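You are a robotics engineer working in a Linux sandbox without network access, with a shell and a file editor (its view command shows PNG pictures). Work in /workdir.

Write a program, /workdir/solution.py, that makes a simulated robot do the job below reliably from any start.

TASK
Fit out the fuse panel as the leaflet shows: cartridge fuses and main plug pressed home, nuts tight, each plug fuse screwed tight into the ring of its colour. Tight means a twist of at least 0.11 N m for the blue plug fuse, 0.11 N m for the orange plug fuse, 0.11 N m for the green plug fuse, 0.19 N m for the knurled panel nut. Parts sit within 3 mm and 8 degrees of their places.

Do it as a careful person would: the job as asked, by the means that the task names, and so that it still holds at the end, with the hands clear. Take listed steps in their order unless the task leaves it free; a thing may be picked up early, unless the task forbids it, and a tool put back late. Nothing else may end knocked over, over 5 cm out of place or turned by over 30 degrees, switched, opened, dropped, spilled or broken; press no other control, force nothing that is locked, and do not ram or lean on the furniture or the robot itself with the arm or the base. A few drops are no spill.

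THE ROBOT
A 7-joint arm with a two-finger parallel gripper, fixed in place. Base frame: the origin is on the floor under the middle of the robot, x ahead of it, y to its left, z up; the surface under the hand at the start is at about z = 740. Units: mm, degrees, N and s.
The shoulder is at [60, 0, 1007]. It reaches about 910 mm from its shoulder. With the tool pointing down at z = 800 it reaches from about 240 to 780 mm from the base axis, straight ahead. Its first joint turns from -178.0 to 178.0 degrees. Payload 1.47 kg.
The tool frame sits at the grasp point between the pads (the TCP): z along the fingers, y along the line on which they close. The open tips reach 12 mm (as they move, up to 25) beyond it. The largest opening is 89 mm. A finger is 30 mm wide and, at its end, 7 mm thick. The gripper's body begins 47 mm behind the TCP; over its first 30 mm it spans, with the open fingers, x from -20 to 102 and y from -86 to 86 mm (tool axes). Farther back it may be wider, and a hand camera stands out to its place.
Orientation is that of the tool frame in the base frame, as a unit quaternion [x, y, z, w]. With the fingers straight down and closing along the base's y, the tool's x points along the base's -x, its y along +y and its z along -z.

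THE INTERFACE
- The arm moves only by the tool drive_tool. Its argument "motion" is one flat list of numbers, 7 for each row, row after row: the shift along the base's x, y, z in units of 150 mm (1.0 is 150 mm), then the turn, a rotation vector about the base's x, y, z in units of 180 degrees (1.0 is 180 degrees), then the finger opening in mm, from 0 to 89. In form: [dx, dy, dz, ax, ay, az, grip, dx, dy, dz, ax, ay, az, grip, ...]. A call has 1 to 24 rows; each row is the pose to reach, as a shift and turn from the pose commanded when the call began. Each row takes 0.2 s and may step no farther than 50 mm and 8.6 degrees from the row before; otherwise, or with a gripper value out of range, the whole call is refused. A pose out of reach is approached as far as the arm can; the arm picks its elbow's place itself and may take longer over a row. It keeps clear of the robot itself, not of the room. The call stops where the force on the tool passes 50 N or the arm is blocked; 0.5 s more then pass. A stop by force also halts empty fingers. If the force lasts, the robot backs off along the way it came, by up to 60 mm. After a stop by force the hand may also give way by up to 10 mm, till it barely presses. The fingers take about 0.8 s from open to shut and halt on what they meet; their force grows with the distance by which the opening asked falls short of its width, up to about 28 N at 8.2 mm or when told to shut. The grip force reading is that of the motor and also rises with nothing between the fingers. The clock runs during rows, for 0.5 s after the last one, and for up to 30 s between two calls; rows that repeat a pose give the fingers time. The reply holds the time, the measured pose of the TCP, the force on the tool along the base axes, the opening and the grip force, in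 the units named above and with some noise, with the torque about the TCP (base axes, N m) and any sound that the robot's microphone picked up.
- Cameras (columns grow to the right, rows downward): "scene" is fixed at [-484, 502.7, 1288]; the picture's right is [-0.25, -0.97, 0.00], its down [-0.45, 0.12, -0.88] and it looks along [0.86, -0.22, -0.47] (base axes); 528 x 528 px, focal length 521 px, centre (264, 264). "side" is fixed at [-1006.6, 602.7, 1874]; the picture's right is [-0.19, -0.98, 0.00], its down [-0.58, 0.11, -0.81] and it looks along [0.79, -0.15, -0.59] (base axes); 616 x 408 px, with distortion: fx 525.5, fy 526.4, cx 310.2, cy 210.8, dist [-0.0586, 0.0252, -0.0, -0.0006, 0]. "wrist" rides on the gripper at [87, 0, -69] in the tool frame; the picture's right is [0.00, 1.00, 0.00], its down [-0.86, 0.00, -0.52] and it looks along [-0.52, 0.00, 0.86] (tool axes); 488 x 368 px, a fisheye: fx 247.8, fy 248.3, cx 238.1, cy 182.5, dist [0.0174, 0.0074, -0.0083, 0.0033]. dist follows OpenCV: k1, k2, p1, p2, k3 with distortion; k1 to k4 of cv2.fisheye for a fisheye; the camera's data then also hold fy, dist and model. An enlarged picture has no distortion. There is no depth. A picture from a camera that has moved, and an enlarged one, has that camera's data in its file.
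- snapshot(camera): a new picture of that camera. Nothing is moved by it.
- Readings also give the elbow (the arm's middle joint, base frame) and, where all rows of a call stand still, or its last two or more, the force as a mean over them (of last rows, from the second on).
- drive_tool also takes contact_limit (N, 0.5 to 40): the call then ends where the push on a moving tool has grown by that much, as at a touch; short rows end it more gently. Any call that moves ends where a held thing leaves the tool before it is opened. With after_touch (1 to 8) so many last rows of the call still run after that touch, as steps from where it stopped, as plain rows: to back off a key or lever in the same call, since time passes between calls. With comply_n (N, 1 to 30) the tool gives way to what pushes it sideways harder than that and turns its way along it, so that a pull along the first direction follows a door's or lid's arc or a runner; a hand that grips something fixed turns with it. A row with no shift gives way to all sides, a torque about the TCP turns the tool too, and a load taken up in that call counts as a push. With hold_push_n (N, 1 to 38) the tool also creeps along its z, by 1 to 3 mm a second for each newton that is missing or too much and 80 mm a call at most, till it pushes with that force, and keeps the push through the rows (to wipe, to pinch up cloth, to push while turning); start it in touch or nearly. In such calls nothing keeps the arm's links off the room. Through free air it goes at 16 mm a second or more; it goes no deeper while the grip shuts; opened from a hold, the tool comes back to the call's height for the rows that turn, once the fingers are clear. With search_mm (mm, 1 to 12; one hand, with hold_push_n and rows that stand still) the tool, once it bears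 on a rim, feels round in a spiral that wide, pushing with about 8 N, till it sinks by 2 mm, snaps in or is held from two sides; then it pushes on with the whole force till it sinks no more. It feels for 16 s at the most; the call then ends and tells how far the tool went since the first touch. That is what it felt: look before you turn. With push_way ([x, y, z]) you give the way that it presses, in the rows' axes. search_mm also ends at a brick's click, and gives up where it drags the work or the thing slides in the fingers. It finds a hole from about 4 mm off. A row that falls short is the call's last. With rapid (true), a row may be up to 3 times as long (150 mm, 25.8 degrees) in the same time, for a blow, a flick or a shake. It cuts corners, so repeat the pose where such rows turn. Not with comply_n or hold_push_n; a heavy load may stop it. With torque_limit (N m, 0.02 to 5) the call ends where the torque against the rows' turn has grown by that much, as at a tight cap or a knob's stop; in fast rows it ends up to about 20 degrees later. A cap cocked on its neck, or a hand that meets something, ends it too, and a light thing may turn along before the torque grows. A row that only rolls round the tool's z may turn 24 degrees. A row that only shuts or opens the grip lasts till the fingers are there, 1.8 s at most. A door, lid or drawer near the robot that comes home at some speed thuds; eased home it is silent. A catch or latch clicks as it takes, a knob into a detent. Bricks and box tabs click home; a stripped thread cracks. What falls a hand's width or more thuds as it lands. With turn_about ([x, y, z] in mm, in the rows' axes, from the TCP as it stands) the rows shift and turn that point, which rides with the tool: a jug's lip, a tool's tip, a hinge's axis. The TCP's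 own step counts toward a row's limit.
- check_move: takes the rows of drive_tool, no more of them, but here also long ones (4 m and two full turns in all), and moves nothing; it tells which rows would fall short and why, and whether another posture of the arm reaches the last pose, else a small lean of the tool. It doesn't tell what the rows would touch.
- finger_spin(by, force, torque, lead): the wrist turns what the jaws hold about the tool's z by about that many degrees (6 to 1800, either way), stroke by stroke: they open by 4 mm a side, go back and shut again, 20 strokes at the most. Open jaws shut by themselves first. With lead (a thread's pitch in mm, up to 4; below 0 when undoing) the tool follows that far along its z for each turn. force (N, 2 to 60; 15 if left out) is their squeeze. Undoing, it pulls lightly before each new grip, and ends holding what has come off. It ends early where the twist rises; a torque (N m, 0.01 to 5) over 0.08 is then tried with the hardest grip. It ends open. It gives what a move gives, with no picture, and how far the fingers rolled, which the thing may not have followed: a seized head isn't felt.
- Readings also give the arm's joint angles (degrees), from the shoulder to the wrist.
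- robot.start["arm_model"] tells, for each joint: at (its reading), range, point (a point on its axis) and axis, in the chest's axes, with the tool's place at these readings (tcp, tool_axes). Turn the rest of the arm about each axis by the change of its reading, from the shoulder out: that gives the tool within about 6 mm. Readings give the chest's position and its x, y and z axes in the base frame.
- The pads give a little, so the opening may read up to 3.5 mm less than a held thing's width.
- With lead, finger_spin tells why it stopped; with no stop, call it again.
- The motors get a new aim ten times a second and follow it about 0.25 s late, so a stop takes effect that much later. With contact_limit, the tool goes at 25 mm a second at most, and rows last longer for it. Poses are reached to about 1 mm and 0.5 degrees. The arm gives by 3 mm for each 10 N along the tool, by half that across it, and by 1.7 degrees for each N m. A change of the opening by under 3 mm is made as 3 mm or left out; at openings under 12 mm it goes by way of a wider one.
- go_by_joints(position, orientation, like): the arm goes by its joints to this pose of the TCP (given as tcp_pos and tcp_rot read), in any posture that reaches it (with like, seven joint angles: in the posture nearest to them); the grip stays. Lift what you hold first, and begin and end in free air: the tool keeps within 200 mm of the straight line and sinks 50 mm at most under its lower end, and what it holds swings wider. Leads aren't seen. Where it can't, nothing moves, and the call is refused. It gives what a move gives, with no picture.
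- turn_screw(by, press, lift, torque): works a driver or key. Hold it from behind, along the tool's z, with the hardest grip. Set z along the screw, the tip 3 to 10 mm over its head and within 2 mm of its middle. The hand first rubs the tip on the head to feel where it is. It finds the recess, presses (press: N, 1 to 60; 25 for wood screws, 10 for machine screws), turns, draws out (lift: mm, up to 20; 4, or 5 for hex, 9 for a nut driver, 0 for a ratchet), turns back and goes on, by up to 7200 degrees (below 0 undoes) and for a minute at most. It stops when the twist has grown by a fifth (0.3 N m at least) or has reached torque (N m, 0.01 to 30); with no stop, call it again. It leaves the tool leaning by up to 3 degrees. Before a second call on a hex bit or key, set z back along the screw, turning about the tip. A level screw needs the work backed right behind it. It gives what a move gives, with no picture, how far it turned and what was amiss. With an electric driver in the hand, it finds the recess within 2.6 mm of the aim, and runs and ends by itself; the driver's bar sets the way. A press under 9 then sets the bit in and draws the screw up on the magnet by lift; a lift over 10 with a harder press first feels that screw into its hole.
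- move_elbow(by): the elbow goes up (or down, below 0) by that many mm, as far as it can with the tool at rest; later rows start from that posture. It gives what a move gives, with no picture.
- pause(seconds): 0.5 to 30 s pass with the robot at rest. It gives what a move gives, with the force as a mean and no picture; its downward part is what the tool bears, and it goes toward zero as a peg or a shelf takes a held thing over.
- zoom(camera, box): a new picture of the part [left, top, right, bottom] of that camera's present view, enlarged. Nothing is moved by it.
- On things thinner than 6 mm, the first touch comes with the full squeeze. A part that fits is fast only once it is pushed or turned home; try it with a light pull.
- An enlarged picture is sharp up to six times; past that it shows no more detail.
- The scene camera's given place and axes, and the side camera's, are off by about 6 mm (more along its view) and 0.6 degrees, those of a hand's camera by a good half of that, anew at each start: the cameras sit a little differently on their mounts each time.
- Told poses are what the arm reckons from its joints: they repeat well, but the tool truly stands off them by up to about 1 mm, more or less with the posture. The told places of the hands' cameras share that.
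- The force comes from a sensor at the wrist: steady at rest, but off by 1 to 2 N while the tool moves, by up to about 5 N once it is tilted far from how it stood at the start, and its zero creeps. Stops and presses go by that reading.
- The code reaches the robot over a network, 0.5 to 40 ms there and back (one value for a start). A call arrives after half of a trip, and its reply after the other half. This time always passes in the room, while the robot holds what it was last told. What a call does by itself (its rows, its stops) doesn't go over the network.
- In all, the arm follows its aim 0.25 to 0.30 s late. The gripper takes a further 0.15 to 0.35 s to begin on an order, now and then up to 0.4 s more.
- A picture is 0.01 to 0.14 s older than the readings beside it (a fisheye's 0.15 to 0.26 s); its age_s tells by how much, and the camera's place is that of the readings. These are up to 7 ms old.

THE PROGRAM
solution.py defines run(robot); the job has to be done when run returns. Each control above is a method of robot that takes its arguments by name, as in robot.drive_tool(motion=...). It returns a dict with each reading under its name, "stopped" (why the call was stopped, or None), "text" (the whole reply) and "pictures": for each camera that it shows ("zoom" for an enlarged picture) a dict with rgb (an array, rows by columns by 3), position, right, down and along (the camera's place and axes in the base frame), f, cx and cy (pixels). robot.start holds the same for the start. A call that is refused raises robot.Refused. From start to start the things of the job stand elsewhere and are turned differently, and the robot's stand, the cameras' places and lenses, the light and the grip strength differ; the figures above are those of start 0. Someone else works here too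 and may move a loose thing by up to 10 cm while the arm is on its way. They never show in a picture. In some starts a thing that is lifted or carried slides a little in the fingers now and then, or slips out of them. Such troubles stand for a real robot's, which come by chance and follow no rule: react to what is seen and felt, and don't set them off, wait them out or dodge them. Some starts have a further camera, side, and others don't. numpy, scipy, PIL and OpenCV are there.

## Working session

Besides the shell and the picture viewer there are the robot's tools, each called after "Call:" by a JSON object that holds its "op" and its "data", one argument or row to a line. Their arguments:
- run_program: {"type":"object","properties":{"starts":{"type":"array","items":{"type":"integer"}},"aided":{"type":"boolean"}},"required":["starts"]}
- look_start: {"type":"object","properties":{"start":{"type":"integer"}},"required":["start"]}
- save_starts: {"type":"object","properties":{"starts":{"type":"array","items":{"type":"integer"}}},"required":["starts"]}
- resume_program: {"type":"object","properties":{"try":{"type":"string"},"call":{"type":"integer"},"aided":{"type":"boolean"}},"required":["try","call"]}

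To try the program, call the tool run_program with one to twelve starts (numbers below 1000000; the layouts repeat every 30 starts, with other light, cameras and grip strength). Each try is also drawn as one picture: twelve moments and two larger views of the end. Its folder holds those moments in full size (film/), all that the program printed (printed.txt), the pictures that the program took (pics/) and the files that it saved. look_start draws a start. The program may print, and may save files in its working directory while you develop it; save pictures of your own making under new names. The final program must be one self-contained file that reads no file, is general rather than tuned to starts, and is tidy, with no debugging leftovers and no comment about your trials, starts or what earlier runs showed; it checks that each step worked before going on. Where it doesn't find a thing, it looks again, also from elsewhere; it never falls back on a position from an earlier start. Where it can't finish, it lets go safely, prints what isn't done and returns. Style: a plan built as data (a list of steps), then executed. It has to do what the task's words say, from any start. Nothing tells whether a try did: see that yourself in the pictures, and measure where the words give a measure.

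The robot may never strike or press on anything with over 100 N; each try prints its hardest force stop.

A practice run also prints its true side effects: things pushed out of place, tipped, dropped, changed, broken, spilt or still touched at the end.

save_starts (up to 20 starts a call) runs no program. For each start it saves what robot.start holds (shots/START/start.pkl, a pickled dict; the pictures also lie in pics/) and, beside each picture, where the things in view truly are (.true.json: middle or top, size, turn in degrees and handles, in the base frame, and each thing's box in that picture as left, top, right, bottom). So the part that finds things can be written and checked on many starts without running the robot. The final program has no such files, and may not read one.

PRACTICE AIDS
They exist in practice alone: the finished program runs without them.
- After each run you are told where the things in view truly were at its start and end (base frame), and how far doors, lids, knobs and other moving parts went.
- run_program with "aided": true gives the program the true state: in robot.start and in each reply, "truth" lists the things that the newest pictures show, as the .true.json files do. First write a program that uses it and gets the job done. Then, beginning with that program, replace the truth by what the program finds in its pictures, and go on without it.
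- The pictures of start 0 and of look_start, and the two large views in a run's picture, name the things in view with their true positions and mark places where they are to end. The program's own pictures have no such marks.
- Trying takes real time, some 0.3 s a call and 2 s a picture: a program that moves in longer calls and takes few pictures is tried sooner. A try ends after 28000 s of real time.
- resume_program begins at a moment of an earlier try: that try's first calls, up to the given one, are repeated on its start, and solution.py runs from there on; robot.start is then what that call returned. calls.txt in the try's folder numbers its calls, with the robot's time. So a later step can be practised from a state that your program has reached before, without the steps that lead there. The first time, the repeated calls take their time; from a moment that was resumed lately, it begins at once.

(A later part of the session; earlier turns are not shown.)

```bash
cd /workdir && cat src/a_geometry.py src/b_shapes.py src/d_parts.py
```

```text
"""Fit out the fuse panel: cartridge fuses, cover, nuts, plug fuses, main plug.

Lengths are in mm and angles in degrees. A pose is a 4 x 4 matrix in the base frame.
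"""
import itertools
from contextlib import suppress
from dataclasses import dataclass, replace
from functools import cache, cached_property
from typing import Optional, Union

import cv2
import numpy as np
from scipy.ndimage import map_coordinates
from scipy.spatial.transform import Rotation
from scipy.stats import siegelslopes

BENCH = 740.0
UP = np.array([0.0, 0.0, 1.0])


class Trouble(Exception):
    """An attempt did not work out."""


# ---------------------------------------------------------------- geometry

def frame(at=(0, 0, 0), axes=None):
    pose = np.eye(4)
    pose[:3, 3] = at
    if axes is not None:
        pose[:3, :3] = axes
    return pose


def shift(x=0.0, y=0.0, z=0.0):
    return frame((x, y, z))


def spin(x=0.0, y=0.0, z=0.0):
    """The turn by this rotation vector."""
    return frame(axes=cv2.Rodrigues(np.radians([x, y, z]))[0])


def nudge(six):
    return shift(*six[:3]) @ spin(*six[3:])


def inverse(pose):
    return np.linalg.inv(pose)


def carry(pose, points):
    return np.asarray(points, float) @ pose[:3, :3].T + pose[:3, 3]


def turned(pose, turn):
    """The pose after a turn, given in base axes, about its own origin."""
    return frame(pose[:3, 3], turn[:3, :3] @ pose[:3, :3])


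def turn_between(old, new):
    return Rotation.from_matrix(new[:3, :3] @ old[:3, :3].T).as_rotvec(degrees=True)


def unit(vector):
    return vector / np.maximum(np.linalg.norm(vector, axis=-1, keepdims=True), 1e-9)


def angle(a, b):
    return np.degrees(np.arccos(np.clip(np.sum(unit(a) * unit(b), axis=-1), -1, 1)))


def swing(a, b):
    """The shortest turn that takes direction a to direction b."""
    return spin(*unit(np.cross(a, b)) * angle(a, b))


def bearing(vector):
    return np.degrees(np.arctan2(vector[1], vector[0]))


def wrap(degrees):
    return (degrees + 180) % 360 - 180


def apart(a, b):
    return np.linalg.norm(a[:3, 3] - b[:3, 3])


def ramp(value, low, high):
    return np.clip((value - low) / (high - low), 0, 1)


DOWN = spin(x=180)


# ---------------------------------------------------------------- shapes
# A shape is a list of convex pieces (look, corner points), painted in this order.

def lathe(*profile, at=(0, 0), sides=32):
    """A body of revolution through these (radius, height) pairs."""
    turn = np.arange(sides) * 2 * np.pi / sides
    return np.vstack([np.c_[at[0] + r * np.cos(turn), at[1] + r * np.sin(turn), np.full(sides, z)]
                      for r, z in profile])


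def slab(xs, ys, zs, corner=0.0):
    """A box between these bounds, its upright edges rounded by `corner`."""
    if not corner:
        return np.array(list(itertools.product(xs, ys, zs)), float)
    centres = itertools.product((xs[0] + corner, xs[1] - corner), (ys[0] + corner, ys[1] - corner))
    return np.vstack([lathe(*[(corner, z) for z in zs], at=c, sides=12) for c in centres])


def scatter(solid, spacing):
    """Points all over a convex solid, about this far apart."""
    corners = solid[np.unique(np.round(solid / spacing * 1.5), axis=0, return_index=True)[1]]
    shares = np.linspace(0, 1, int(np.ptp(solid, axis=0).max() / spacing * 1.5) + 2)[:, None, None, None]
    points = np.vstack([corners, (corners + shares * (corners[:, None] - corners)).reshape(-1, 3)])
    kept = np.unique(np.round(points / spacing), axis=0, return_index=True)[1]
    return np.vstack([corners, points[kept[kept >= len(corners)]]])


def moved(shape, pose, plain=False):
    return [(None if plain else look, carry(pose, points)) for look, points in shape]


def standing_on(look, shape, margin):
    """The shape with a rim of its surroundings."""
    points = np.vstack([points for _, points in shape])
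    low, high = points.min(0) - margin, points.max(0) + margin
    return [(look, slab((low[0], high[0]), (low[1], high[1]), (0,)))] + shape


SOCKETS = [(35, 32), (90, 32), (35, -32), (90, -32)]
STUDS = [(-137, 0), (137, 0)]
CLIPS = [(-96.6, 26.1), (-96.6, -26.1)]
MAIN_SOCKET = (-45, 0)
RIM, SOCKET_TOP, COVER_TOP, STUD_TOP = 34.0, 36.0, 37.0, 45.5

PANEL_CASE = [
    ('grey', slab((-151.7, 151.7), (-65.8, 65.8), (0, RIM), 6)),
    ('dark', slab((-149.5, 149.5), (-63.2, 63.2), (RIM - 0.3,), 3)),
    ('light', slab((11, 114.2), (-57.9, 57.9), (4, 15))),
    *[('copper', carry(shift(x, y) @ spin(z=turn), np.vstack([slab((14, 29), (-10.1, 10.1), (10, 15)),
                                                              slab((17, 29), (-10.1, 10.1), (25.5,))])))
      for x, y in CLIPS for turn in (0, 180)],
    *[(None, lathe((18.7, 15), (18.7, SOCKET_TOP), at=at)) for at in SOCKETS],
    (None, lathe((22, 10), (22, SOCKET_TOP), at=MAIN_SOCKET)),
]
PANEL_TOPS = [
    *[piece for at in SOCKETS for piece in (('light', lathe((18.9, SOCKET_TOP), at=at)),
                                            ('dark', lathe((13.4, SOCKET_TOP - 1), at=at)))],
    (None, lathe((22, SOCKET_TOP), at=MAIN_SOCKET)),
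    *[('dark', lathe((3.1, SOCKET_TOP + 0.6), at=(MAIN_SOCKET[0], y))) for y in (-11, 11)],
    *[(None, lathe((6, RIM), (3, STUD_TOP), at=at)) for at in STUDS],
]
PANEL = PANEL_CASE + PANEL_TOPS
PANEL_SOLIDS = [
    slab((-152, 152), (-66, 66), (0, 10)),
    *[slab((-152, 152), (63 * side, 66 * side), (0, RIM)) for side in (-1, 1)],
    *[slab((149 * side, 152 * side), (-66, 66), (0, RIM)) for side in (-1, 1)],
    *[points for _, points in PANEL[2:]],
]

COVER_PLATE = [
    ('grey', slab((-152.1, 152.1), (-66.1, 66.1), (0, 3), 6)),
    ('light', slab((-130.3, -73.3), (20, 56.2), (3,))),
    *[piece for at in SOCKETS for piece in (('ring', lathe((25.9, 3), at=at)), (None, lathe((21.5, 3), at=at)))],
    (None, lathe((23.5, 3), at=MAIN_SOCKET)),
]
HANDLE_X = -3.5
COVER_HANDLE = [('black', slab((HANDLE_X - 4.8, HANDLE_X + 4.8), (-21.5, 21.5), (3, 22.5)))]
COVER = COVER_PLATE + COVER_HANDLE

CARTRIDGE = [
    ('brass', lathe((6.6, -25.3), (7, -24.7), (7, -13.3))),
    ('red', lathe((6.6, -13.3), (6.6, 13.3))),
    ('brass', lathe((7, 13.3), (7, 24.7), (6.6, 25.3))),
]
NUT = [
    ('dark', lathe((3.3, -7.3))),
    ('steel', lathe((7.5, -7.3), (7.5, -2.3))),
    ('steel', lathe((12.2, -2.3), (12.2, 6), (11.6, 7.3))),
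    ('polish', lathe((11.7, 7.2))),
    ('dark', lathe((3.35, 6.4))),
]
MAIN_PLUG = [
    *[('copper', lathe((2, -22), (3, -21), (3, -7), at=(x, 0), sides=12)) for x in (-11, 11)],
    ('black', lathe((21.5, -7), (21.5, 1.3), (20, 2.8))),
    ('red', np.vstack([slab((-18.8, 18.8), (-5.9, 5.9), (2.8, 20.5), 2),
                       slab((-17.3, 17.3), (-4.4, 4.4), (22.2,), 1)])),
]


def plug_fuse(colour):
    return [('brass', lathe((7, -18), (13, -12), (13, 3.8))),
            (colour, lathe((16.3, 3.8), (16.3, 16.5), (15.1, 18))),
            ('label', lathe((9.6, 18.3)))]


BOARD = [
    ('pine', slab((-58, 58), (-125, 125), (0, 8))),
    (None, slab((-31, 31), (61, 121), (0, 24))),
    *[('dark', lathe((3.5, 24), at=(0, y))) for y in (80, 102)],
    *[(None, slab(xs, (y - 10, y + 10), (0, 14))) for y in (18.5, -29) for xs in ((-24, -15), (15, 24))],
]
BOARD_SIGN = [(None, slab((-50, 50), (-70, 60), (0,))),
              *[piece for y in (18.5, -29) for piece in moved(CARTRIDGE, shift(0, y, 21) @ spin(y=90))]]
BLOCK = [
    ('pine', slab((-58, 58), (-62, 62), (0, 22))),
    *[('dark', lathe((13.5, 22), at=at)) for at in itertools.product((-30, 30), (-32, 32))],
]
CARTON = [('navy', slab((-42.5, 42.5), (-20, 20), (0, 19))), ('light', slab((-37, 37), (-14, 14), (19,)))]
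LEAFLET = [('label', np.vstack([slab((-210, 210), (0,), (0,)), slab((-210, 210), (134,), (265,))]))]
LEAFLET_FOOT = [('grey', slab((-207, 207), (0, 16), (0,))), ('wood', slab((-230, 230), (-18, -2), (0,)))]
LEAFLET_BODY = np.vstack([LEAFLET[0][1], slab((-210, 210), (193,), (0,))])
LEAFLET_SOLIDS = [slab((-212, 212), (y - 2, 195), (2 * y + 10,)) for y in range(0, 135, 5)]


def tip_reach(opening):
    """How far the fingertips stand beyond the TCP."""
    return np.sqrt(55 ** 2 - (opening / 2 - 9.03) ** 2) - 30.04


def finger_solids(opening):
    inner, tip = opening / 2, tip_reach(opening)
    knee_y, knee_z = 55 + 0.35 * opening, -45 - 0.28 * opening
    pad = np.vstack([slab((-15, 15), (inner, inner + 7), (tip,)),
                     slab((-15, 15), (inner, inner + 11), (tip - 38,))])
    link = np.vstack([slab((-13, 13), (inner + 2, inner + 18), (tip - 40,)),
                      slab((-13, 13), (knee_y,), (knee_z - 8, knee_z + 8)),
                      slab((-13, 13), (15,), (-70,))])
    return [solid * (1, side, 1) for solid in (pad, link) for side in (-1, 1)]


PALM = np.vstack([slab((-23, 23), (-51, 51), (-47,)), slab((-27, 27), (-51, 51), (-75,))])
HAND_SOLIDS = [
    np.vstack([slab((-23, 23), (-51, 51), (-47,)), slab((-37, 37), (-51, 51), (-152,))]),
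    slab((-57, -34), (-18, 18), (-122, -83)),
    slab((30, 110), (-14, 14), (-102, -64)),
    slab((-50, 50), (-52, 52), (-300, -170)),
]


@cache
def hand_cloud(opening):
    """Points on the two pads, and on the rest of the hand."""
    fingers = finger_solids(opening)
    return (np.vstack([scatter(solid, 6) for solid in fingers[:2]]),
            np.vstack([scatter(solid, 22) for solid in fingers[2:] + HAND_SOLIDS]))


# ---------------------------------------------------------------- parts

@dataclass(frozen=True, eq=False)
class Grip:
    """A way to hold a part: the tool's pose in the part's frame."""
    tool: np.ndarray
    width: float
    cost: float


def grips(anchor, width, turns, pitches, depths, slides=(0, -7, 7), natural=0, cost=0.0):
    """Grips round an anchor point, turned about the part's axis and pitched about the closing line."""
    made = []
    for turn, pitch, depth in itertools.product(turns, pitches, depths):
        lean = abs(pitch - natural)
        for slide in slides if lean and depth == depths[0] else (0,):
            tool = shift(*anchor) @ spin(z=turn) @ spin(y=pitch) @ DOWN @ shift(slide, 0, depth - tip_reach(width))
            oddness = 8 * (lean > 5) + 0.3 * lean + 2 * abs(depth - depths[0]) + abs(slide)
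            made.append(Grip(tool, width, cost + oddness))
    return made


def attitudes(tilts, spins=(0,)):
    """Ways to lie on the bench: each tilt toward all sides, with these turns about the own axis."""
    return [spin(z=heading) @ spin(x=tilt) @ spin(z=own) for tilt in tilts for own in spins
            for heading in range(0, 360, 360 if tilt in (0, 180) else 24)]


@dataclass(frozen=True, eq=False)
class Kind:
    name: str
    shape: list
    marks: list  # sets of (look, radius) by which it shows from afar
    usual: list  # attitudes to try first
    others: list
    twins: list  # turns that leave it as it was
    grips: list
    stature: float  # how high it stands on the bench
    lean: float  # how far the tool may lean as it puts the part in
    rests: list  # tilts at which it stays put when set down, the best first
    entry: float  # how far above its seat it first meets the panel
    inside: float  # how far above its seat it is sure to have found its way in
    push: float = 0.0  # the force that it takes to get there
    round: bool = True

    @cached_property
    def points(self):
        return np.vstack([points for _, points in self.shape])

    @cached_property
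    def radius(self):
        return np.linalg.norm(self.points, axis=1).max()

    @cached_property
    def holds(self):
        return np.array([grip.tool for grip in self.grips])

    @cached_property
    def widths(self):
        return np.array([grip.width for grip in self.grips])

    @cached_property
    def cloud(self):
        return np.vstack([scatter(points, 6 if self.radius < 50 else 12) for _, points in self.shape])

    def resting(self, tilt):
        """The poses in which it lies at this tilt on a floor through the origin."""
        lift = -carry(spin(x=tilt), self.points)[:, 2].min()
        return shift(z=lift) @ spin(x=tilt) @ np.array(self.twins)

    def tidy(self, pose):
        """The same pose; a round part is spun so that its x axis is level."""
        if not self.round or abs(pose[2, 2]) > 0.9999:
            return pose
        level = unit(np.cross(UP, pose[:3, 2]))
        return frame(pose[:3, 3], np.c_[level, np.cross(pose[:3, 2], level), pose[:3, 2]])

    def nearest(self, pose, seat):
        """The pose on the seat that takes the least turning from this one."""
        twins = [seat @ twin for twin in self.twins]
        goal = max(twins, key=lambda twin: np.sum(twin[:3, :3] * pose[:3, :3]))
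        if self.round:
            return frame(seat[:3, 3], (swing(pose[:3, 2], goal[:3, 2]) @ pose)[:3, :3])
        return goal

    def miss(self, pose, seat):
        """How far the part is off its seat: sideways, upward, and in degrees."""
        goal = self.nearest(pose, seat)
        off = pose[:3, 3] - goal[:3, 3]
        return np.hypot(*off[:2]), off[2], np.linalg.norm(turn_between(goal, pose))


ALL_ROUND = [spin(z=turn) for turn in range(0, 360, 15)]
ANY_PITCH = range(-170, 181, 10)
PAD_CORNERS = (-11.5, 11.5)

CARTRIDGE_FUSE = Kind(
    'cartridge fuse', CARTRIDGE, marks=[[('red', 10), ('brass', 24)]],
    usual=attitudes([90])[:8], others=attitudes([0, 35, 65]),
    twins=[flip @ twin for flip in (np.eye(4), DOWN) for twin in ALL_ROUND],
    grips=grips((0, 0, 0), 13.7, [0], [86, 94, *range(10, 171, 10)], (2.5, 4), natural=90),
    stature=20, lean=6, rests=[90], entry=9.5, inside=7.3)
PANEL_COVER = Kind(
    'cover', COVER, marks=[], usual=[], others=[], twins=[np.eye(4)],
    grips=(grips((HANDLE_X, 0, 13), 10, [90, 270], [0], (8,))
           + grips((HANDLE_X, 0, 13), 42.5, [0, 180], [0], (8,), cost=60)),
    stature=22, lean=9, rests=[0], entry=12, inside=4, round=False)
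PANEL_NUT = Kind(
    'nut', NUT, marks=[[('steel', 11), ('foreign', 12)], [('shine', 11)]],
    usual=attitudes([0]), others=attitudes([20, 45, 70, 90, 120, 150, 180]), twins=ALL_ROUND,
    grips=(grips((0, 0, 2.5), 23.7, [0], ANY_PITCH, (5.5, 3.5, 1.5))
           + grips((0, 0, 2.5), 23.7, [0], (-140, -50, -40, 40, 50, 140), (1.5,), PAD_CORNERS, cost=10)),
    stature=15, lean=45, rests=[0, 90, 104], entry=8.8, inside=7.4)
PLUG_FUSES = {colour: Kind(
    f'{colour} plug fuse', plug_fuse(colour), marks=[[(colour, 16)]],
    usual=attitudes([0]), others=attitudes([25, 55, 80, 110, 145, 180]), twins=ALL_ROUND,
    grips=(grips((0, 0, 11), 32.9, [0], ANY_PITCH, (5, 3))
           + grips((0, 0, 11), 32.9, [0], (-140, 140), (3,), PAD_CORNERS, cost=10)),
    stature=36, lean=51, rests=[0, 80, 105], entry=19, inside=10) for colour in COLOURS}
PLUG = Kind(
    'main plug', MAIN_PLUG, marks=[[('ruddy', 21), ('black', 21)], [('black', 20)]],
    usual=attitudes([0], range(0, 180, 20)), others=attitudes([38, 125]) + attitudes([38, 75, 125, 180], (45, 90, 135)),
    twins=[np.eye(4), spin(z=180)],
    grips=(grips((0, 0, 13), 11.8, [0], [0], (7,))
           + grips((0, 0, 14), 11.8, [0], [-20, -10, 10, 20], (3.5,), cost=4)
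           + grips((0, 0, -2), 42.6, range(0, 180, 15), ANY_PITCH, (4,), cost=25)),
    stature=44, lean=35, rests=[38, 125], entry=13.5, inside=9.5, push=9, round=False)
KINDS = [CARTRIDGE_FUSE, PLUG, *PLUG_FUSES.values(), PANEL_NUT]
```

```bash
cd /workdir && cat src/f_bench.py; cat dev/ed.py dev/lg.sh dev/tr.sh; ls; ls runs 2>/dev/null | tail -20
```

```text
# ---------------------------------------------------------------- what is known of the bench

LEVEL = (4, 4, 0.01, 0.01, 0.01, 4)  # the spread of something that lies flat


@dataclass(eq=False)
class Sighting:
    kind: Kind
    point: np.ndarray
    contrast: float


def find_cover_roughly(views):
    """Where the cover lies, from pictures taken anywhere, and how sure that is."""
    charts = [Chart([view], shift(380, 150, BENCH + 3), (520, 650), 5) for view in views]
    return best_match(charts, standing_on('wood', COVER_PLATE, 18), range(0, 360, 7))


class Bench:
    """The panel, the things around it and where loose parts were seen."""

    def __init__(self, panel):
        self.panel = panel
        self.cover = None  # its pose, while it lies neither in the hand nor on its seat
        self.fitted = {}  # by step: (kind, pose in the panel's frame)
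        self.things = {}  # by name: (shape, pose)
        self.tall, self.screens, self.sightings, self.barren = [], [], [], []
        self.spots = []  # (pose, how much of the bench's own wood shows round it)

    def chart(self, views, height, step=4):
        return Chart(views, self.panel @ shift(-50, -40, height), (540, 270), step)

    def panel_shape(self):
        lids = [pose for kind, pose in self.fitted.values() if kind is PANEL_COVER]
        shape = PANEL
        if lids:
            shape = PANEL_CASE[:1] + moved(COVER_PLATE, lids[0]) + PANEL_TOPS + moved(COVER_HANDLE, lids[0], True)
        return shape + [piece for kind, pose in self.fitted.values()
                        if kind is not PANEL_COVER and (pose[2, 3] > RIM or not lids)
                        for piece in moved(kind.shape, pose, plain=True)]

    def search_panel(self, views, headings):
        shape = standing_on('wood', [piece for piece in self.panel_shape() if piece[0] != 'dark'], 18)
        score, pose = best_match([self.chart(views, 30)], shape, headings)
        log('search panel', score, pose[:3, 3])  #DEV
        if score < 0.2:
            raise Trouble('the panel is not to be seen')
        self.panel = pose @ shift(z=-30)

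    def follow_panel(self, views, shape=None):
        """The panel's pose as these views show it, or None. Keeps its place on the bench up to date."""
        shape = shape or self.panel_shape()
        pose, fit = refine(shape, self.panel, views, (3, 3, 1.5, 0.25, 0.25, 1),
                           (5, 3.5, 2, 1.2, 0.8, 0.6), axes=self.panel)
        log('follow panel', fit, six(inverse(self.panel) @ pose))  #DEV
        draw('panel', views, shape, pose)  #DEV
        if fit < 0.4:
            return None
        self.panel = shift(*pose[:2, 3], self.panel[2, 3]) @ spin(z=bearing(pose[:3, 0]))
        return pose

    def map_room(self, views):
        """Finds the wall and the leaflet, the two tall things near the work."""
        chart = Chart(views, self.panel @ shift(340, -50), (160, 180), 2)
        rise = cv2.Sobel(cv2.GaussianBlur(chart.look('pale'), (0, 0), 1.5), -1, 1, 0)
        rise *= cv2.erode(chart.seen, np.ones((9, 9)))
        foot = carry(inverse(self.panel), chart.points[np.arange(len(rise)), rise.argmax(axis=1)])
        slope, distance = siegelslopes(foot[:, 0], foot[:, 1])
        wall = self.panel @ shift(distance) @ spin(z=-np.degrees(np.arctan(slope)))
        _, leaflet = best_match([Chart(views, self.panel @ shift(0, 140), (400, 130), 3)],
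                                LEAFLET_FOOT, np.arange(-24, 25, 2))
        leaflet, _ = refine(LEAFLET, leaflet, views, (10, 10, 0.01, 0.01, 0.01, 2), (12, 8, 4, 2))
        unseen = carry(self.panel, slab((-900, 600), (250, 700), (300,)))
        self.tall = [unseen, carry(wall, slab((0, 400), (-700, 700), (900,))),
                     *[carry(leaflet, solid) for solid in LEAFLET_SOLIDS]]
        self.screens = [carry(leaflet, LEAFLET_BODY)]
        log('wall', distance, slope, 'leaflet', six(inverse(self.panel) @ leaflet))  #DEV

    def map_things(self, views):
        """Finds the low things that the hand has to keep clear of, and the cover if it is loose."""
        for name, shape, sign, height, headings in (
                ('board', BOARD, BOARD_SIGN, 21, range(-30, 31, 5)),
                ('block', BLOCK, standing_on(None, BLOCK, 15), 22, range(-42, 45, 7)),
                ('carton', CARTON, standing_on('wood', CARTON, 15), 19, range(-90, 90, 12))):
            score, pose = best_match([self.chart(views, height)], sign, headings)
            guesses = [pose @ shift(z=-height)] if score > 0.25 else []
            guesses += [self.things[name][1]] if name in self.things else []
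            if guesses:
                pose, fit = max((refine(shape, guess, views, LEVEL, (12, 8, 5, 3, 2)) for guess in guesses),
                                key=lambda entry: entry[1])
                if fit > 0.5 or name not in self.things:
                    self.things[name] = (shape, pose)
                log(name, score, fit, six(inverse(self.panel) @ pose))  #DEV
        if all(kind is not PANEL_COVER for kind, _ in self.fitted.values()):
            sign = standing_on(None, COVER_PLATE, 18)
            score, pose = max((best_match([self.chart(views, height, 5)], sign, range(0, 360, 8))
                               for height in (3, COVER_TOP + 5)), key=lambda entry: entry[0])
            pose, fit = refine(COVER, pose @ shift(z=-3), views, (8, 8, 20, 4, 4, 5), (12, 9, 6, 4, 2, 1.5))
            self.cover = pose if fit > 0.4 else None
            log('cover', score, fit, six(inverse(self.panel) @ pose))  #DEV

    def spot_parts(self, views):
        """Lists the places that look like loose parts. What a surer kind explains counts for less."""
        taken = [(kind, (self.panel @ pose)[:3, 3]) for kind, pose in self.fitted.values()]
        self.sightings = []
        for kind in KINDS:
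            chart = self.chart(views, 0.7 * kind.stature + 5, 2.5)
            others = [sighting.point for sighting in self.sightings if sighting.contrast > 0.2]
            for rank, marks in enumerate(kind.marks):
                for contrast, point in sorted(chart.blobs(marks), key=lambda blob: -blob[0])[:6]:
                    known = [at for other, at in taken if other is kind or at[2] > BENCH + COVER_TOP]
                    known += [sighting.point for sighting in self.sightings if sighting.kind is kind]
                    if not near(point, known, 24) and carry(inverse(self.panel), point)[0] > -540:
                        doubt = (rank + within_outline(point, self.panel) + near(point, others, 24)
                                 + 2 * near(point, self.barren, 15))
                        self.sightings.append(Sighting(kind, point, contrast * 0.3 ** doubt))
        log('sightings', [(s.kind.name[:5], round(float(s.contrast), 2), *carry(inverse(self.panel), s.point)[:2].round().astype(int).tolist()) for s in self.sightings if s.contrast > .12])  #DEV

    def map_spots(self, views):
        """Lists the places where a part might be set down."""
        chart = self.chart(views, 0)
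        wood = chart.mean('wood', np.ones((17, 17)))
        x, y, _ = np.moveaxis(carry(inverse(self.panel), chart.points[::5, ::5]), 2, 0)
        chosen = (x > -410) & (x < 340) & (y > -180) & (y < 95)
        self.spots = [(self.panel @ shift(*at), share)
                      for *at, share in zip(x[chosen], y[chosen], wood[::5, ::5][chosen])]

    def is_fitted(self, point):
        return any(np.linalg.norm(carry(self.panel, pose[:3, 3]) - point) < 12 for _, pose in self.fitted.values())

    def forget(self, point):
        self.sightings = [sighting for sighting in self.sightings if not near(sighting.point, [point], 28)]

    def terrain(self, but=None):
        """The map of everything on the bench but the loose part at that place."""
        solids = self.tall + [carry(self.panel, solid) for solid in PANEL_SOLIDS]
        solids += [carry(pose, points) for shape, pose in self.things.values() for _, points in shape]
        placed = [(kind, self.panel @ pose) for kind, pose in self.fitted.values()]
        if self.cover is not None and (but is None or not near(but, [self.cover[:3, 3]], 1)):
            placed.append((PANEL_COVER, self.cover))
        solids += [carry(pose, points) for kind, pose in placed for _, points in kind.shape]
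        floor = Terrain(self.panel, solids)
        loose = [lathe((seen.kind.marks[0][0][1] + 5, floor.rest_height(seen.point) + seen.kind.stature),
                       at=seen.point[:2], sides=12) for seen in self.sightings
                 if seen.contrast > 0.12 and not within_outline(seen.point, self.panel)
                 and (but is None or not near(but, [seen.point], 28))]
        return Terrain(self.panel, solids, loose)


def within_outline(point, pose):
    """Whether the point lies over the panel, or the cover, at this pose."""
    return bool(np.all(np.abs(carry(inverse(pose), point)[:2]) < (152, 66)))


def near(point, others, distance):
    return any(np.hypot(*(point - other)[:2]) < distance for other in others)
def sub(p,*pairs):
    import glob
    p=glob.glob(f'/workdir/src/{p}_*.py')[0] if len(p)==1 else p
    s=open(p).read()
    for a,b in zip(pairs[::2],pairs[1::2]):
        if '...' in a and a not in s:
            h,t=a.split('...',1); i=s.index(h); j=s.index(t,i+len(h))+len(t); s=s[:i]+b+s[j:]
        else:
            assert s.count(a)==1,(p,s.count(a),a); s=s.replace(a,b)
    open(p,'w').write(s)
#!/bin/bash
# lg.sh RUN [from] [to] : compact log
awk -F/ -v a=${2:-0} -v b=${3:-99999} '$1>=a && $1<=b' /workdir/runs/$1/log.txt | grep -v -e sightings -e ' board ' -e ' block ' -e ' carton ' -e 'as much as' -e 'follow panel 0.[5-9]' -e 'follow panel 1' -e ' hover 0.[6-9]' -e ' hover 1' -e '>> done' -e ' wall ' | sed -e 's/stopped in row.*/STOP/' -e 's#^\([0-9]*\)/[0-9]*#\1#' -e 's/  */ /g' -e 's/\[ /[/g' -e 's/ \]/]/g' | awk '/stroke/{n++; if(n>1 && $0~/None/) next} /=====/{n=0} $2=="twist"{tw=tw" "$3; next} {if(tw!=""){print "   tw" substr(tw,1,150); tw=""} print}' | cut -c1-${4:-170}
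#!/bin/bash
# tr.sh RUN from to : compact trace
awk -v a=$2 -v b=$3 '{t=$1; sub(/\/.*/,"",t); if(t+0>0) T=t+0} T>=a && T<=b' /workdir/runs/$1/trace.txt | grep -v -e cam-reading -e sightings -e '  ! ' | sed -e "s/\"stopped in row \([0-9]*\)[^\"]*\"/STOP\1/" -e "s/'stops so far[^']*'//" -e "s/'mean force[^']*'//" -e 's/  */ /g' -e 's/\[ /[/g' -e 's/ \]/]/g' -e 's/\[\]//' -e "s/'contact_limit'/c/" -e "s/'torque_limit'/t/" -e 's/, / /g' | cut -c1-${4:-190}
dev
mont.py
pics
runs
shots
solution.py
src
start0
010_start12
010_start13
010_start14
010_start15
010_start16
010_start17
010_start2
010_start8
010_start9
011_start0
011_start11
011_start6
011_start7
012_start7
013_start0
013_start1
013_start10
013_start6
013_start7
013_start9
```

```bash
cd /workdir && bash dev/lg.sh 013_start7 0 99999 150 | grep -v -e 'examine' -e 'in hand' -e ' grip ' -e 'ring {' -e 'out of reach' | head -150
```

```text
0 ===== cartridge fuse 1 0
0 cover roughly 0.29 [500. 225. 743.] -45.00
18 search panel 0.63 [606.77 345.92 770.]
34 search panel 0.55 [603.94 351.57 770.]
49 calibrated 0.80 [-2.87 -1.71 -6.38 -0.3 0.13 0.2] [605.24 350.24 740.84] -44.91
49 cover 0.37 0.77 [15.13 -165.55 0.69 -0.16 -0.22 3.34]
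86 felt (0, 0) height 9.79 side [-1.03 -0.61] [0.07 -0.31] [-0.4 0. 0.2]
91 felt (1, 0) height 6.89 side [-0.19 -0.05] [-0.53 0.59] [0. 0.3 0.4]
103 ! ['heard: snap']
107 pressed 15 height -0.85 snaps 1
116 inspect 0.76 at [-97. 26.1 22.9] tilt 90.1 err [1. -0. 0.7] t17
116 sits 0.35 -0.17 0.33
116 ===== cartridge fuse 2 0
141 felt (0, 0) height 6.17 side [-0.12 -0.07] [0.28 0.03] [-0.1 0.1 0.4]
153 ! ['heard: snap']
155 pressed 15 height -1.15 snaps 1
164 inspect 0.72 at [-96.2 -26.1 22.6] tilt 90.0 err [0.6 0.2 0.5] t12
164 sits 0.55 0.11 0.35
164 ===== cover 0
193 felt (0, 0) height -0.29 side [0.42 0.04] [-0.18 -0.16] [-0.5 0.2 -2.]
203 sits 0.45 -0.13 0.20
203 ===== nut 1 0
232 felt (0, 0) height 5.90 side [0.65 -0.37] [0.15 0.23] [-0.8 0.1 0.4]
249 stroke 315.18 left 5.74 z 813.00 [-2.8 2.1 0.2] twist 0.02 23.20 27.80 None
337 ! ['STOP
337 stroke 46.01 left 0.60 z 808.20 [-0.9 0.1 0.3] twist -0.05 23.20 28.00 STOP
   tw 0.11 0.13 0.12 0.16 0.16 0.23 0.24 0.27 0.30
363 inspect 0.76 at [-137.9 0.4 45.] tilt 4.2 err [0.3 -0. 1.8] t0
363 sits 0.92 0.64 4.25
363 ===== nut 2 0
384 rest 0 20.68
388 rest 0 17.95
393 set down at [-111.6 -129. 8.4] tilt 0.3 err [-0.4 0.8 -25.8] t0
426 felt (0, 0) height 7.07 side [0.5 0.93] [0.2 0.23] [0.1 0.4 0.3]
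434 stroke 290.83 left 5.71 z 811.90 [0.2 0.9 -0.6] twist 0.03 23.90 27.60 None
522 ! ['STOP
522 stroke 69.07 left 0.52 z 807.40 [-1.2 0.1 0.3] twist -0.07 23.70 27.90 STOP
   tw 0.08 0.11 0.09 0.20 0.20 0.24 0.20 0.14 0.12 0.10 0.07 0.08 0.16 0.24 0.27 0.25
553 inspect 0.77 at [137.5 0.1 44.9] tilt 4.0 err [0.5 0.4 1.7] t0
553 sits 0.56 0.94 3.92
553 ===== plug fuse 1 0
589 felt (0, 0) height 5.19 side [-0.49 -0.36] [0.31 0.14] [-0.4 0.5 0.3]
598 stroke 294.20 left 1.83 z 807.90 [-3.2 -0.1 -0.2] twist 0.02 32.90 28.20 None
614 ! ['STOP
614 stroke 201.25 left -0.51 z 805.20 [-1.1 -0.5 -0.3] twist -0.14 32.90 27.60 STOP
   tw 0.15 0.19 0.19
637 inspect 0.66 at [35.4 31.9 35.] tilt 0.4 err [0.6 -0.2 0.9] t0
637 sits 0.45 0.09 0.39
637 ===== plug fuse 2 0
669 felt (0, 0) height 4.74 side [-0.53 0.82] [0.07 -0.48] [0.2 0.8 0.1]
687 stroke 294.17 left 1.50 z 807.70 [-0.2 -0.5 -0.2] twist 0.01 32.00 27.30 None
703 ! ['STOP
703 stroke 233.22 left -0.83 z 805.20 [-1. -1.9 -0.1] twist -0.14 32.00 28.10 STOP
   tw 0.15 0.16 0.20
726 inspect 0.70 at [90.3 32.1 34.8] tilt 0.1 err [0.5 0.1 0.6] t0
726 sits 0.35 -0.00 0.14
726 ===== plug fuse 3 0
756 rest 80 36.69
761 rest 80 22.87
766 set down at [109.4 -129.7 14.3] tilt 80.2 err [1. -0.1 -27.9] t82
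804 felt (0, 0) height 14.76 side [-0.26 -0.49] [1.14 -0.99] [-0.2 0.3 0.7]
810 felt (1, 0) height 15.56 side [-0.36 0.79] [0.14 -0.19] [-0.3 0. 0.3]
815 felt (-1, 0) height 14.36 side [0.75 -0.66] [1.94 -0.59] [-0.2 0.4 0.8]
821 felt (0, 1) height 15.06 side [0.36 -0.29] [0.54 -1.19] [0.4 0.7 0.6]
826 felt (0, -1) height 15.06 side [0.42 0.12] [1.24 -0.09] [0. 0.1 1.1]
831 felt (2, 0) height 16.86 side [-0.97 -0.23] [-0.96 0.31] [-0.2 0.2 0.4]
837 felt (-2, 0) height 13.56 side [-0.55 -0.14] [2.24 -1.69] [0.6 0.6 0.6]
842 felt (1, 1) height 16.36 side [-0.64 0.29] [-0.56 -0.49] [-0.3 0.3 0.7]
848 felt (-1, -1) height 14.46 side [0.23 -0.16] [1.74 -0.49] [0.3 0.2 0.8]
853 felt (1, -1) height 15.86 side [-0.78 0.8] [0.24 0.11] [-0.2 -0.2 1.1]
859 felt (-1, 1) height 14.56 side [0.77 -0.77] [1.44 -1.69] [0.5 0.5 1.]
865 >> plug fuse 3: the green plug fuse did not go in
865 ===== plug fuse 3 1
868 rest 0 15.74
871 rest 0 12.30
876 set down at [110.5 -130.1 18.6] tilt 0.2 err [5.1 -0.7 -26.5] t5
904 inspect 0.00 at [44.2 -27.5 44.5] tilt 16.0 err [30.2 120.6 27.3] t0
936 felt (0, 0) height 5.21 side [0.06 -0.23] [0.16 -0.03] [-0.6 0.4 0.2]
945 stroke 291.18 left 2.00 z 807.80 [-0.7 0.3 -0.1] twist 0.03 32.00 27.90 None
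961 ! ['STOP
961 stroke 183.64 left -0.33 z 806.30 [-1. 0.4 0.] twist -0.13 32.00 28.30 STOP
   tw 0.14 0.15 0.18 0.17 0.17
985 inspect 0.75 at [35.2 -31.7 34.7] tilt 0.4 err [0.4 0.5 0.5] t0
985 sits 0.40 0.38 0.40
985 ===== plug fuse 4 0
1015 felt (0, 0) height 4.78 side [0.75 -0.18] [0.45 -0.18] [-0.8 0.6 0.4]
1025 stroke 296.53 left 1.66 z 808.70 [-1.7 0.2 0.4] twist -0.01 32.00 27.80 None
1042 ! ['STOP
1042 stroke 225.75 left -0.59 z 806.10 [-1.5 -0.9 -0.3] twist -0.08 32.00 28.00 STOP
   tw 0.12 0.15 0.16 0.19
1065 inspect 0.69 at [90.2 -31.8 34.8] tilt 0.1 err [1.2 0.7 0.6] t0
1065 sits 0.30 0.32 0.19
1065 ===== main plug 0
1096 felt (0, 0) height 11.59 side [0.47 -1.18] [0.17 -0.58] [-0.8 0.5 -0.6]
1115 ! ['heard: snap']
1119 pressed 22 height -0.45 snaps 1
1128 inspect 0.60 at [-44.6 0.5 44.3] tilt 1.0 err [0.7 0.5 0.2] t0
1128 sits 0.49 -0.41 1.21
```

```bash
cd /workdir && for s in 0 9 10; do echo "#### $s"; bash dev/lg.sh 013_start$s 0 99999 170 | grep -B6 -A3 '>>' | grep -v 'out of reach' | head -60; done
```

```text
#### 0
877 sits 0.01 0.29 0.30
877 ===== main plug 0
882 examine main plug 0.94 at [-349.2 -167. 19.4] tilt 1.2 err [1. -0.5 -2.4] t0
885 examine main plug 0.04 at [-349.2 -167. 19.4] tilt 1.1 err [-35. -44.5 0.6] t37
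896 examine main plug 0.05 at [73.8 -279.1 20.4] tilt 80.0 err [185.3 -422.6 1.7] t37
900 examine main plug 0.00 at [149.1 -268.1 17.4] tilt 117.9 err [246.4 -468. -1.3] t37
900 >> main plug: the main plug is not where it was seen
900 ===== main plug 1
#### 9
909 examine main plug 0.79 at [-370.4 -108.6 17.5] tilt 122.0 err [0.4 0.1 -0.7] t125
915 examine main plug 0.72 at [-370.4 -108.5 17.7] tilt 123.5 err [0.4 0.2 -0.5] t125
915 grip cost 245.42 onward 171.00 width 42.60 gap 16 pitch 80.00 posture [433.86 55.92 43.52 29.68]
936 rest 38 29.45
943 in hand main plug 0.30 [-1.87 -0.19 0.11 0.45 0.84 -0.09] held [-3.64 -0.2 19.09] at [-370.3 -107.8 47.9] tilt 38.4 err [1. 0.6 -0.3] t40
943 in hand main plug 0.31 [-2. -0.2 0.2 0.5 0.85 -0.03] held [-3.77 -0.21 19.18] at [-370.3 -107.7 47.9] tilt 38.4 err [1.1 0.7 -0.3] t40
943 >> main plug: the main plug is not seen in the hand
943 ===== main plug 1
946 rest 38 21.78
948 in hand main plug 0.77 [-1.3 -0. 0.17 0.37 0.87 -0.15] held [-3.06 -0. 19.15] at [-370.5 -108.4 47.5] tilt 38.6 err [0.4 0.3 -0.7] t40
#### 10
```

```bash
cd /workdir && bash dev/lg.sh 013_start7 726 880 220; ls runs/013_start7 | grep -E '^d' | awk -F_ '$2>=760 && $2<=880'
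```

```text
726 inspect 0.70 at [90.3 32.1 34.8] tilt 0.1 err [0.5 0.1 0.6] t0
726 sits 0.35 -0.00 0.14
726 ===== plug fuse 3 0
728 ring {'blue': np.float32(0.0), 'orange': np.float32(0.0), 'green': np.float32(0.9847921)}
731 examine green plug fuse 0.68 at [352.7 -96.1 14.9] tilt 75.6 err [1.2 0.1 0.8] t80
736 examine green plug fuse 0.63 at [352.6 -96.1 15.1] tilt 78.2 err [1.2 0.2 0.9] t80
736 grip cost 366.78 onward 305.00 width 32.90 gap 16 pitch 90.00 posture [626.33 -128.07 11.81 9.2]
756 rest 80 36.69
761 in hand green plug fuse 0.75 [0.21 0.45 0.79 0.01 -1.69 -1.18] held [10.86 0.23 21.08] at [109.4 -130.1 42.4] tilt 78.1 err [0.7 -0.3 0.2] t82
761 rest 80 22.87
766 set down at [109.4 -129.7 14.3] tilt 80.2 err [1. -0.1 -27.9] t82
772 examine green plug fuse 0.65 at [109.5 -129.7 13.3] tilt 75.0 err [0.1 -0.1 -0.9] t80
777 examine green plug fuse 0.53 at [109.7 -128.6 14.8] tilt 76.3 err [1. 0.4 0.6] t80
777 grip cost 34.58 onward 1.66 width 32.90 gap 16 pitch 40.00 posture [341.8 2.78 36.3 1.32]
799 in hand green plug fuse 0.44 [-1.33 0.09 -1.24 -1.05 -2.89 0.89] held [5.78 0.4 27.59] at [36. -31.8 80.2] tilt 3.7 err [-0. 0.1 2.1] t4
799 in hand green plug fuse 0.48 [-4.08 0.43 2.63 -1.13 -1.11 0.96] held [3.36 0.76 31.24] at [39.9 -30.3 79.] tilt 2.3 err [3.8 -1.6 0.9] t4
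804 felt (0, 0) height 14.76 side [-0.26 -0.49] [1.14 -0.99] [-0.2 0.3 0.7]
810 felt (1, 0) height 15.56 side [-0.36 0.79] [0.14 -0.19] [-0.3 0. 0.3]
815 felt (-1, 0) height 14.36 side [0.75 -0.66] [1.94 -0.59] [-0.2 0.4 0.8]
821 felt (0, 1) height 15.06 side [0.36 -0.29] [0.54 -1.19] [0.4 0.7 0.6]
826 felt (0, -1) height 15.06 side [0.42 0.12] [1.24 -0.09] [0. 0.1 1.1]
831 felt (2, 0) height 16.86 side [-0.97 -0.23] [-0.96 0.31] [-0.2 0.2 0.4]
837 felt (-2, 0) height 13.56 side [-0.55 -0.14] [2.24 -1.69] [0.6 0.6 0.6]
842 felt (1, 1) height 16.36 side [-0.64 0.29] [-0.56 -0.49] [-0.3 0.3 0.7]
848 felt (-1, -1) height 14.46 side [0.23 -0.16] [1.74 -0.49] [0.3 0.2 0.8]
853 felt (1, -1) height 15.86 side [-0.78 0.8] [0.24 0.11] [-0.2 -0.2 1.1]
859 felt (-1, 1) height 14.56 side [0.77 -0.77] [1.44 -1.69] [0.5 0.5 1.]
862 in hand green plug fuse 0.49 [-0.77 0.07 0.6 0.22 -0.56 -0.15] held [2.47 0.77 31.87] at [34.2 -32.8 77.4] tilt 0.7 err [4.9 -3.1 0.2] t5
862 in hand green plug fuse 0.60 [7.96 -1.82 -8.37 -0.06 5.82 -0.18] held [12.65 -1.06 22.45] at [20.4 -34.7 78.4] tilt 6.0 err [-6.2 5.4 1.2] t5
865 in hand green plug fuse 0.52 [-0.95 3.04 -0.29 0.13 -2.33 -0.04] held [11.51 1.96 22.67] at [33.4 -29.4 78.5] tilt 2.5 err [-7.3 4.1 1.4] t1
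865 in hand green plug fuse 0.47 [-8.45 2.01 6.92 0.33 -5.54 -0.11] held [3.72 0.9 30.56] at [43.5 -24.7 78.5] tilt 5.7 err [3.2 0.3 1.3] t1
865 >> plug fuse 3: the green plug fuse did not go in
865 ===== plug fuse 3 1
868 rest 0 15.74
871 in hand green plug fuse 0.47 [-0.18 -0.2 -0.25 -0.1 -0.14 0.08] held [3.51 0.73 30.32] at [108.9 -131. 46.] tilt 0.2 err [3.3 -0.3 0.8] t5
871 in hand green plug fuse 0.49 [-0.07 -0.21 -0.37 -0.08 -0.13 0.07] held [3.62 0.71 30.2] at [108.8 -131.1 46.] tilt 0.2 err [3.1 -0.3 0.8] t5
871 rest 0 12.30
876 set down at [110.5 -130.1 18.6] tilt 0.2 err [5.1 -0.7 -26.5] t5
d067_761_fuse.jpg
d068_772_fuse.jpg
d069_772_fuse.jpg
d070_777_fuse.jpg
d071_777_fuse.jpg
d072_784_fuse.jpg
d073_799_fuse.jpg
d074_799_fuse.jpg
d075_799_panel.jpg
d077_862_fuse.jpg
d078_862_fuse.jpg
d079_862_panel.jpg
d081_865_fuse.jpg
d082_865_fuse.jpg
d083_865_panel.jpg
d085_871_fuse.jpg
d086_871_fuse.jpg
```

```bash
cd /workdir && bash dev/tr.sh 013_start7 792 822 200; bash dev/lg.sh 013_start7 363 430 220
```

```text
 792.6 3 {c: 9} p [569.9 175. 810.] lag [1.03 0.53 0.37] F [-0.9 0.3 -0.5] Mz -0.04 w 32.0 q [34 21 -18 141 -16 -18 19] 
 798.1 24 p [596. 308.5 845.8] lag [0.39 0.39 -0.25] F [-1.3 1.1 -0.7] Mz -0.02 w 32.0 q [61 32 -25 105 -43 38 -77] 
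 798.8 1 p [596. 308.4 845.8] lag [0.39 0.49 -0.25] F [-1.1 1.1 -0.6] Mz -0.02 w 32.0 q [61 32 -25 105 -43 38 -77] 
799/1041 in hand green plug fuse 0.44 [-1.33 0.09 -1.24 -1.05 -2.89 0.89] held [5.78 0.4 27.59] at [36. -31.8 80.2] tilt 3.7 err [-0. 0.1 2.1] t4
799/1042 in hand green plug fuse 0.48 [-4.08 0.43 2.63 -1.13 -1.11 0.96] held [3.36 0.76 31.24] at [39.9 -30.3 79.] tilt 2.3 err [3.8 -1.6 0.9] t4
799/1043 follow panel 0.80 [-0.18 0.25 -0.18 -0.02 -0.11 -0.2]
 800.6 3 p [591.8 311.9 830.4] lag [0.75 -0.03 -0.51] F [-0.9 0.7 0.0] Mz 0.0 w 32.0 q [60 34 -24 104 -41 39 -78] 
 801.3 1 p [593. 311.9 826.2] lag [-0.09 -0.54 -0.07] F [-1.2 0.4 -0.1] Mz 0.05 w 32.0 q [60 35 -24 104 -41 38 -78] 
 802.1 1 p [591.9 310.9 823.9] lag [0.16 -0.05 -0.33] F [-1.1 0.8 -0.4] Mz 0.01 w 32.0 q [60 35 -24 104 -41 38 -78] 
 804.4 20 {c: 3.5} p [593.3 310.4 816.9] lag [-0.98 0.93 -19.09] F [-0.2 0.3 0.7] Mz 0.04 w 32.0 q [60 36 -24 104 -42 37 -77] [STOP9]
804/1050 felt (0 0) height 14.76 side [-0.26 -0.49] [1.14 -0.99] [-0.2 0.3 0.7]
 805.1 1 p [591.8 311.4 820.7] lag [1.5 -1. 0.2] F [-1.2 0.8 -0.4] Mz 0.0 w 32.0 q [60 35 -23 104 -41 38 -77] 
 806.1 2 p [591.1 311.4 830.1] lag [1.76 -0.59 0.24] F [-0.9 0.9 -0.2] Mz -0.03 w 32.0 q [60 34 -23 104 -41 39 -78] 
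 806.8 1 p [592. 311.4 827.1] lag [1.12 -0.18 -0.22] F [-0.9 0.9 0.2] Mz -0.01 w 32.0 q [59 34 -23 104 -41 38 -79] 
 807.6 1 p [591. 312.6 823.6] lag [1.49 -0.97 -0.18] F [-0.9 0.8 0.1] Mz 0.0 w 32.0 q [60 35 -23 104 -42 38 -77] 
 809.7 20 {c: 3.5} p [592.3 311.2 817.7] lag [0.55 -0.37 -19.74] F [-0.3 0.0 0.3] Mz 0.02 w 32.0 q [59 36 -23 104 -42 38 -77] [STOP8]
810/1057 felt (1 0) height 15.56 side [-0.36 0.79] [0.14 -0.19] [-0.3 0. 0.3]
 810.4 1 p [590.8 311.8 822.3] lag [1.5 -0.6 -0.6] F [-1.1 0.6 -0.5] Mz 0.02 w 32.0 q [60 35 -23 104 -42 38 -77] 
 811.4 2 p [594. 311.2 830.] lag [0.45 -0.84 -0.46] F [-1.1 0.8 -0.2] Mz 0.0 w 32.0 q [59 35 -22 103 -41 40 -79] 
 812.1 1 p [592.5 310.8 826.5] lag [0.9 -0.67 -0.32] F [-0.9 1.4 -0.1] Mz -0.05 w 32.0 q [59 35 -23 104 -42 38 -78] 
 812.9 1 p [593.7 310.3 823.] lag [0.16 -0.01 0.32] F [-1.0 0.8 -0.4] Mz 0.0 w 32.0 q [59 35 -23 104 -42 38 -78] 
 815.2 20 {c: 3.5} p [594.1 310.8 816.5] lag [-0.99 0.16 -18.04] F [-0.2 0.4 0.8] Mz 0.01 w 32.0 q [59 36 -22 103 -41 38 -78] [STOP9]
815/1065 felt (-1 0) height 14.36 side [0.75 -0.66] [1.94 -0.59] [-0.2 0.4 0.8]
 816.0 1 p [592.6 311.8 820.6] lag [1.5 -1. -0.1] F [-0.9 0.8 -0.4] Mz 0.0 w 32.0 q [59 36 -22 103 -41 39 -78] 
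 816.9 2 p [591.8 310.4 829.7] lag [1.44 -0.81 0.34] F [-0.8 1.2 -0.2] Mz -0.03 w 32.0 q [59 34 -23 104 -42 39 -78] 
 817.7 1 p [591.9 310.4 826.4] lag [1.27 -0.62 0.58] F [-1.0 0.5 -0.3] Mz 0.02 w 32.0 q [59 34 -23 104 -42 38 -78] 
 818.4 1 p [592.1 310.3 824.6] lag [0.91 -0.32 -0.38] F [-1.1 0.9 -0.5] Mz 0.0 w 32.0 q [59 35 -23 104 -42 38 -77] 
 820.7 21 {c: 3.5} p [592.7 310.2 817.2] lag [-0.06 0.07 -19.44] F [0.4 0.7 0.6] Mz -0.02 w 32.0 q [59 36 -23 104 -42 38 -77] [STOP8]
821/1072 felt (0 1) height 15.06 side [0.36 -0.29] [0.54 -1.19] [0.4 0.7 0.6]
 821.4 1 p [591.1 310.3 821.4] lag [1.6 -0.1 -0.2] F [-1.0 0.9 -0.4] Mz -0.01 w 32.0 q [59 35 -22 104 -42 38 -77] 
363 inspect 0.76 at [-137.9 0.4 45.] tilt 4.2 err [0.3 -0. 1.8] t0
363 sits 0.92 0.64 4.25
363 ===== nut 2 0
365 examine nut 0.70 at [-187.1 -36.7 13.2] tilt 54.4 err [0.3 2.4 3.] t53
370 examine nut 0.79 at [-185.4 -37.6 10.9] tilt 52.8 err [0.8 0.6 0.7] t53
370 grip cost 209.60 onward 175.67 width 23.70 gap 16 pitch 50.00 posture [519.94 94.76 2.77 2.76]
384 rest 0 20.68
388 in hand nut 0.77 [-0.02 -0.4 0.52 0.03 0.64 0.04] held [-2.07 -0.4 26.39] at [-110.5 -128.5 35.] tilt 0.7 err [0.7 0.4 0.9] t0
388 rest 0 17.95
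389 ! ['out of reach, approached as far as the arm can: row 1']
393 set down at [-111.6 -129. 8.4] tilt 0.3 err [-0.4 0.8 -25.8] t0
400 examine nut 0.79 at [-111.9 -129.3 7.3] tilt 5.3 err [0.2 0.8 1.1] t0
404 examine nut 0.82 at [-111.6 -129.4 7.5] tilt 0.2 err [0.3 0.5 1.3] t0
404 grip cost -5.64 onward -6.12 width 23.70 gap 16 pitch 0.00 posture [428.17 24.05 0.23 0.23]
421 in hand nut 0.92 [-0.95 0.06 -0.39 -0.12 0.21 -0.] held [-1.51 0.07 21.45] at [137.4 -0.6 77.7] tilt 0.6 err [0.6 0. 1.5] t1
426 felt (0, 0) height 7.07 side [0.5 0.93] [0.2 0.23] [0.1 0.4 0.3]
```

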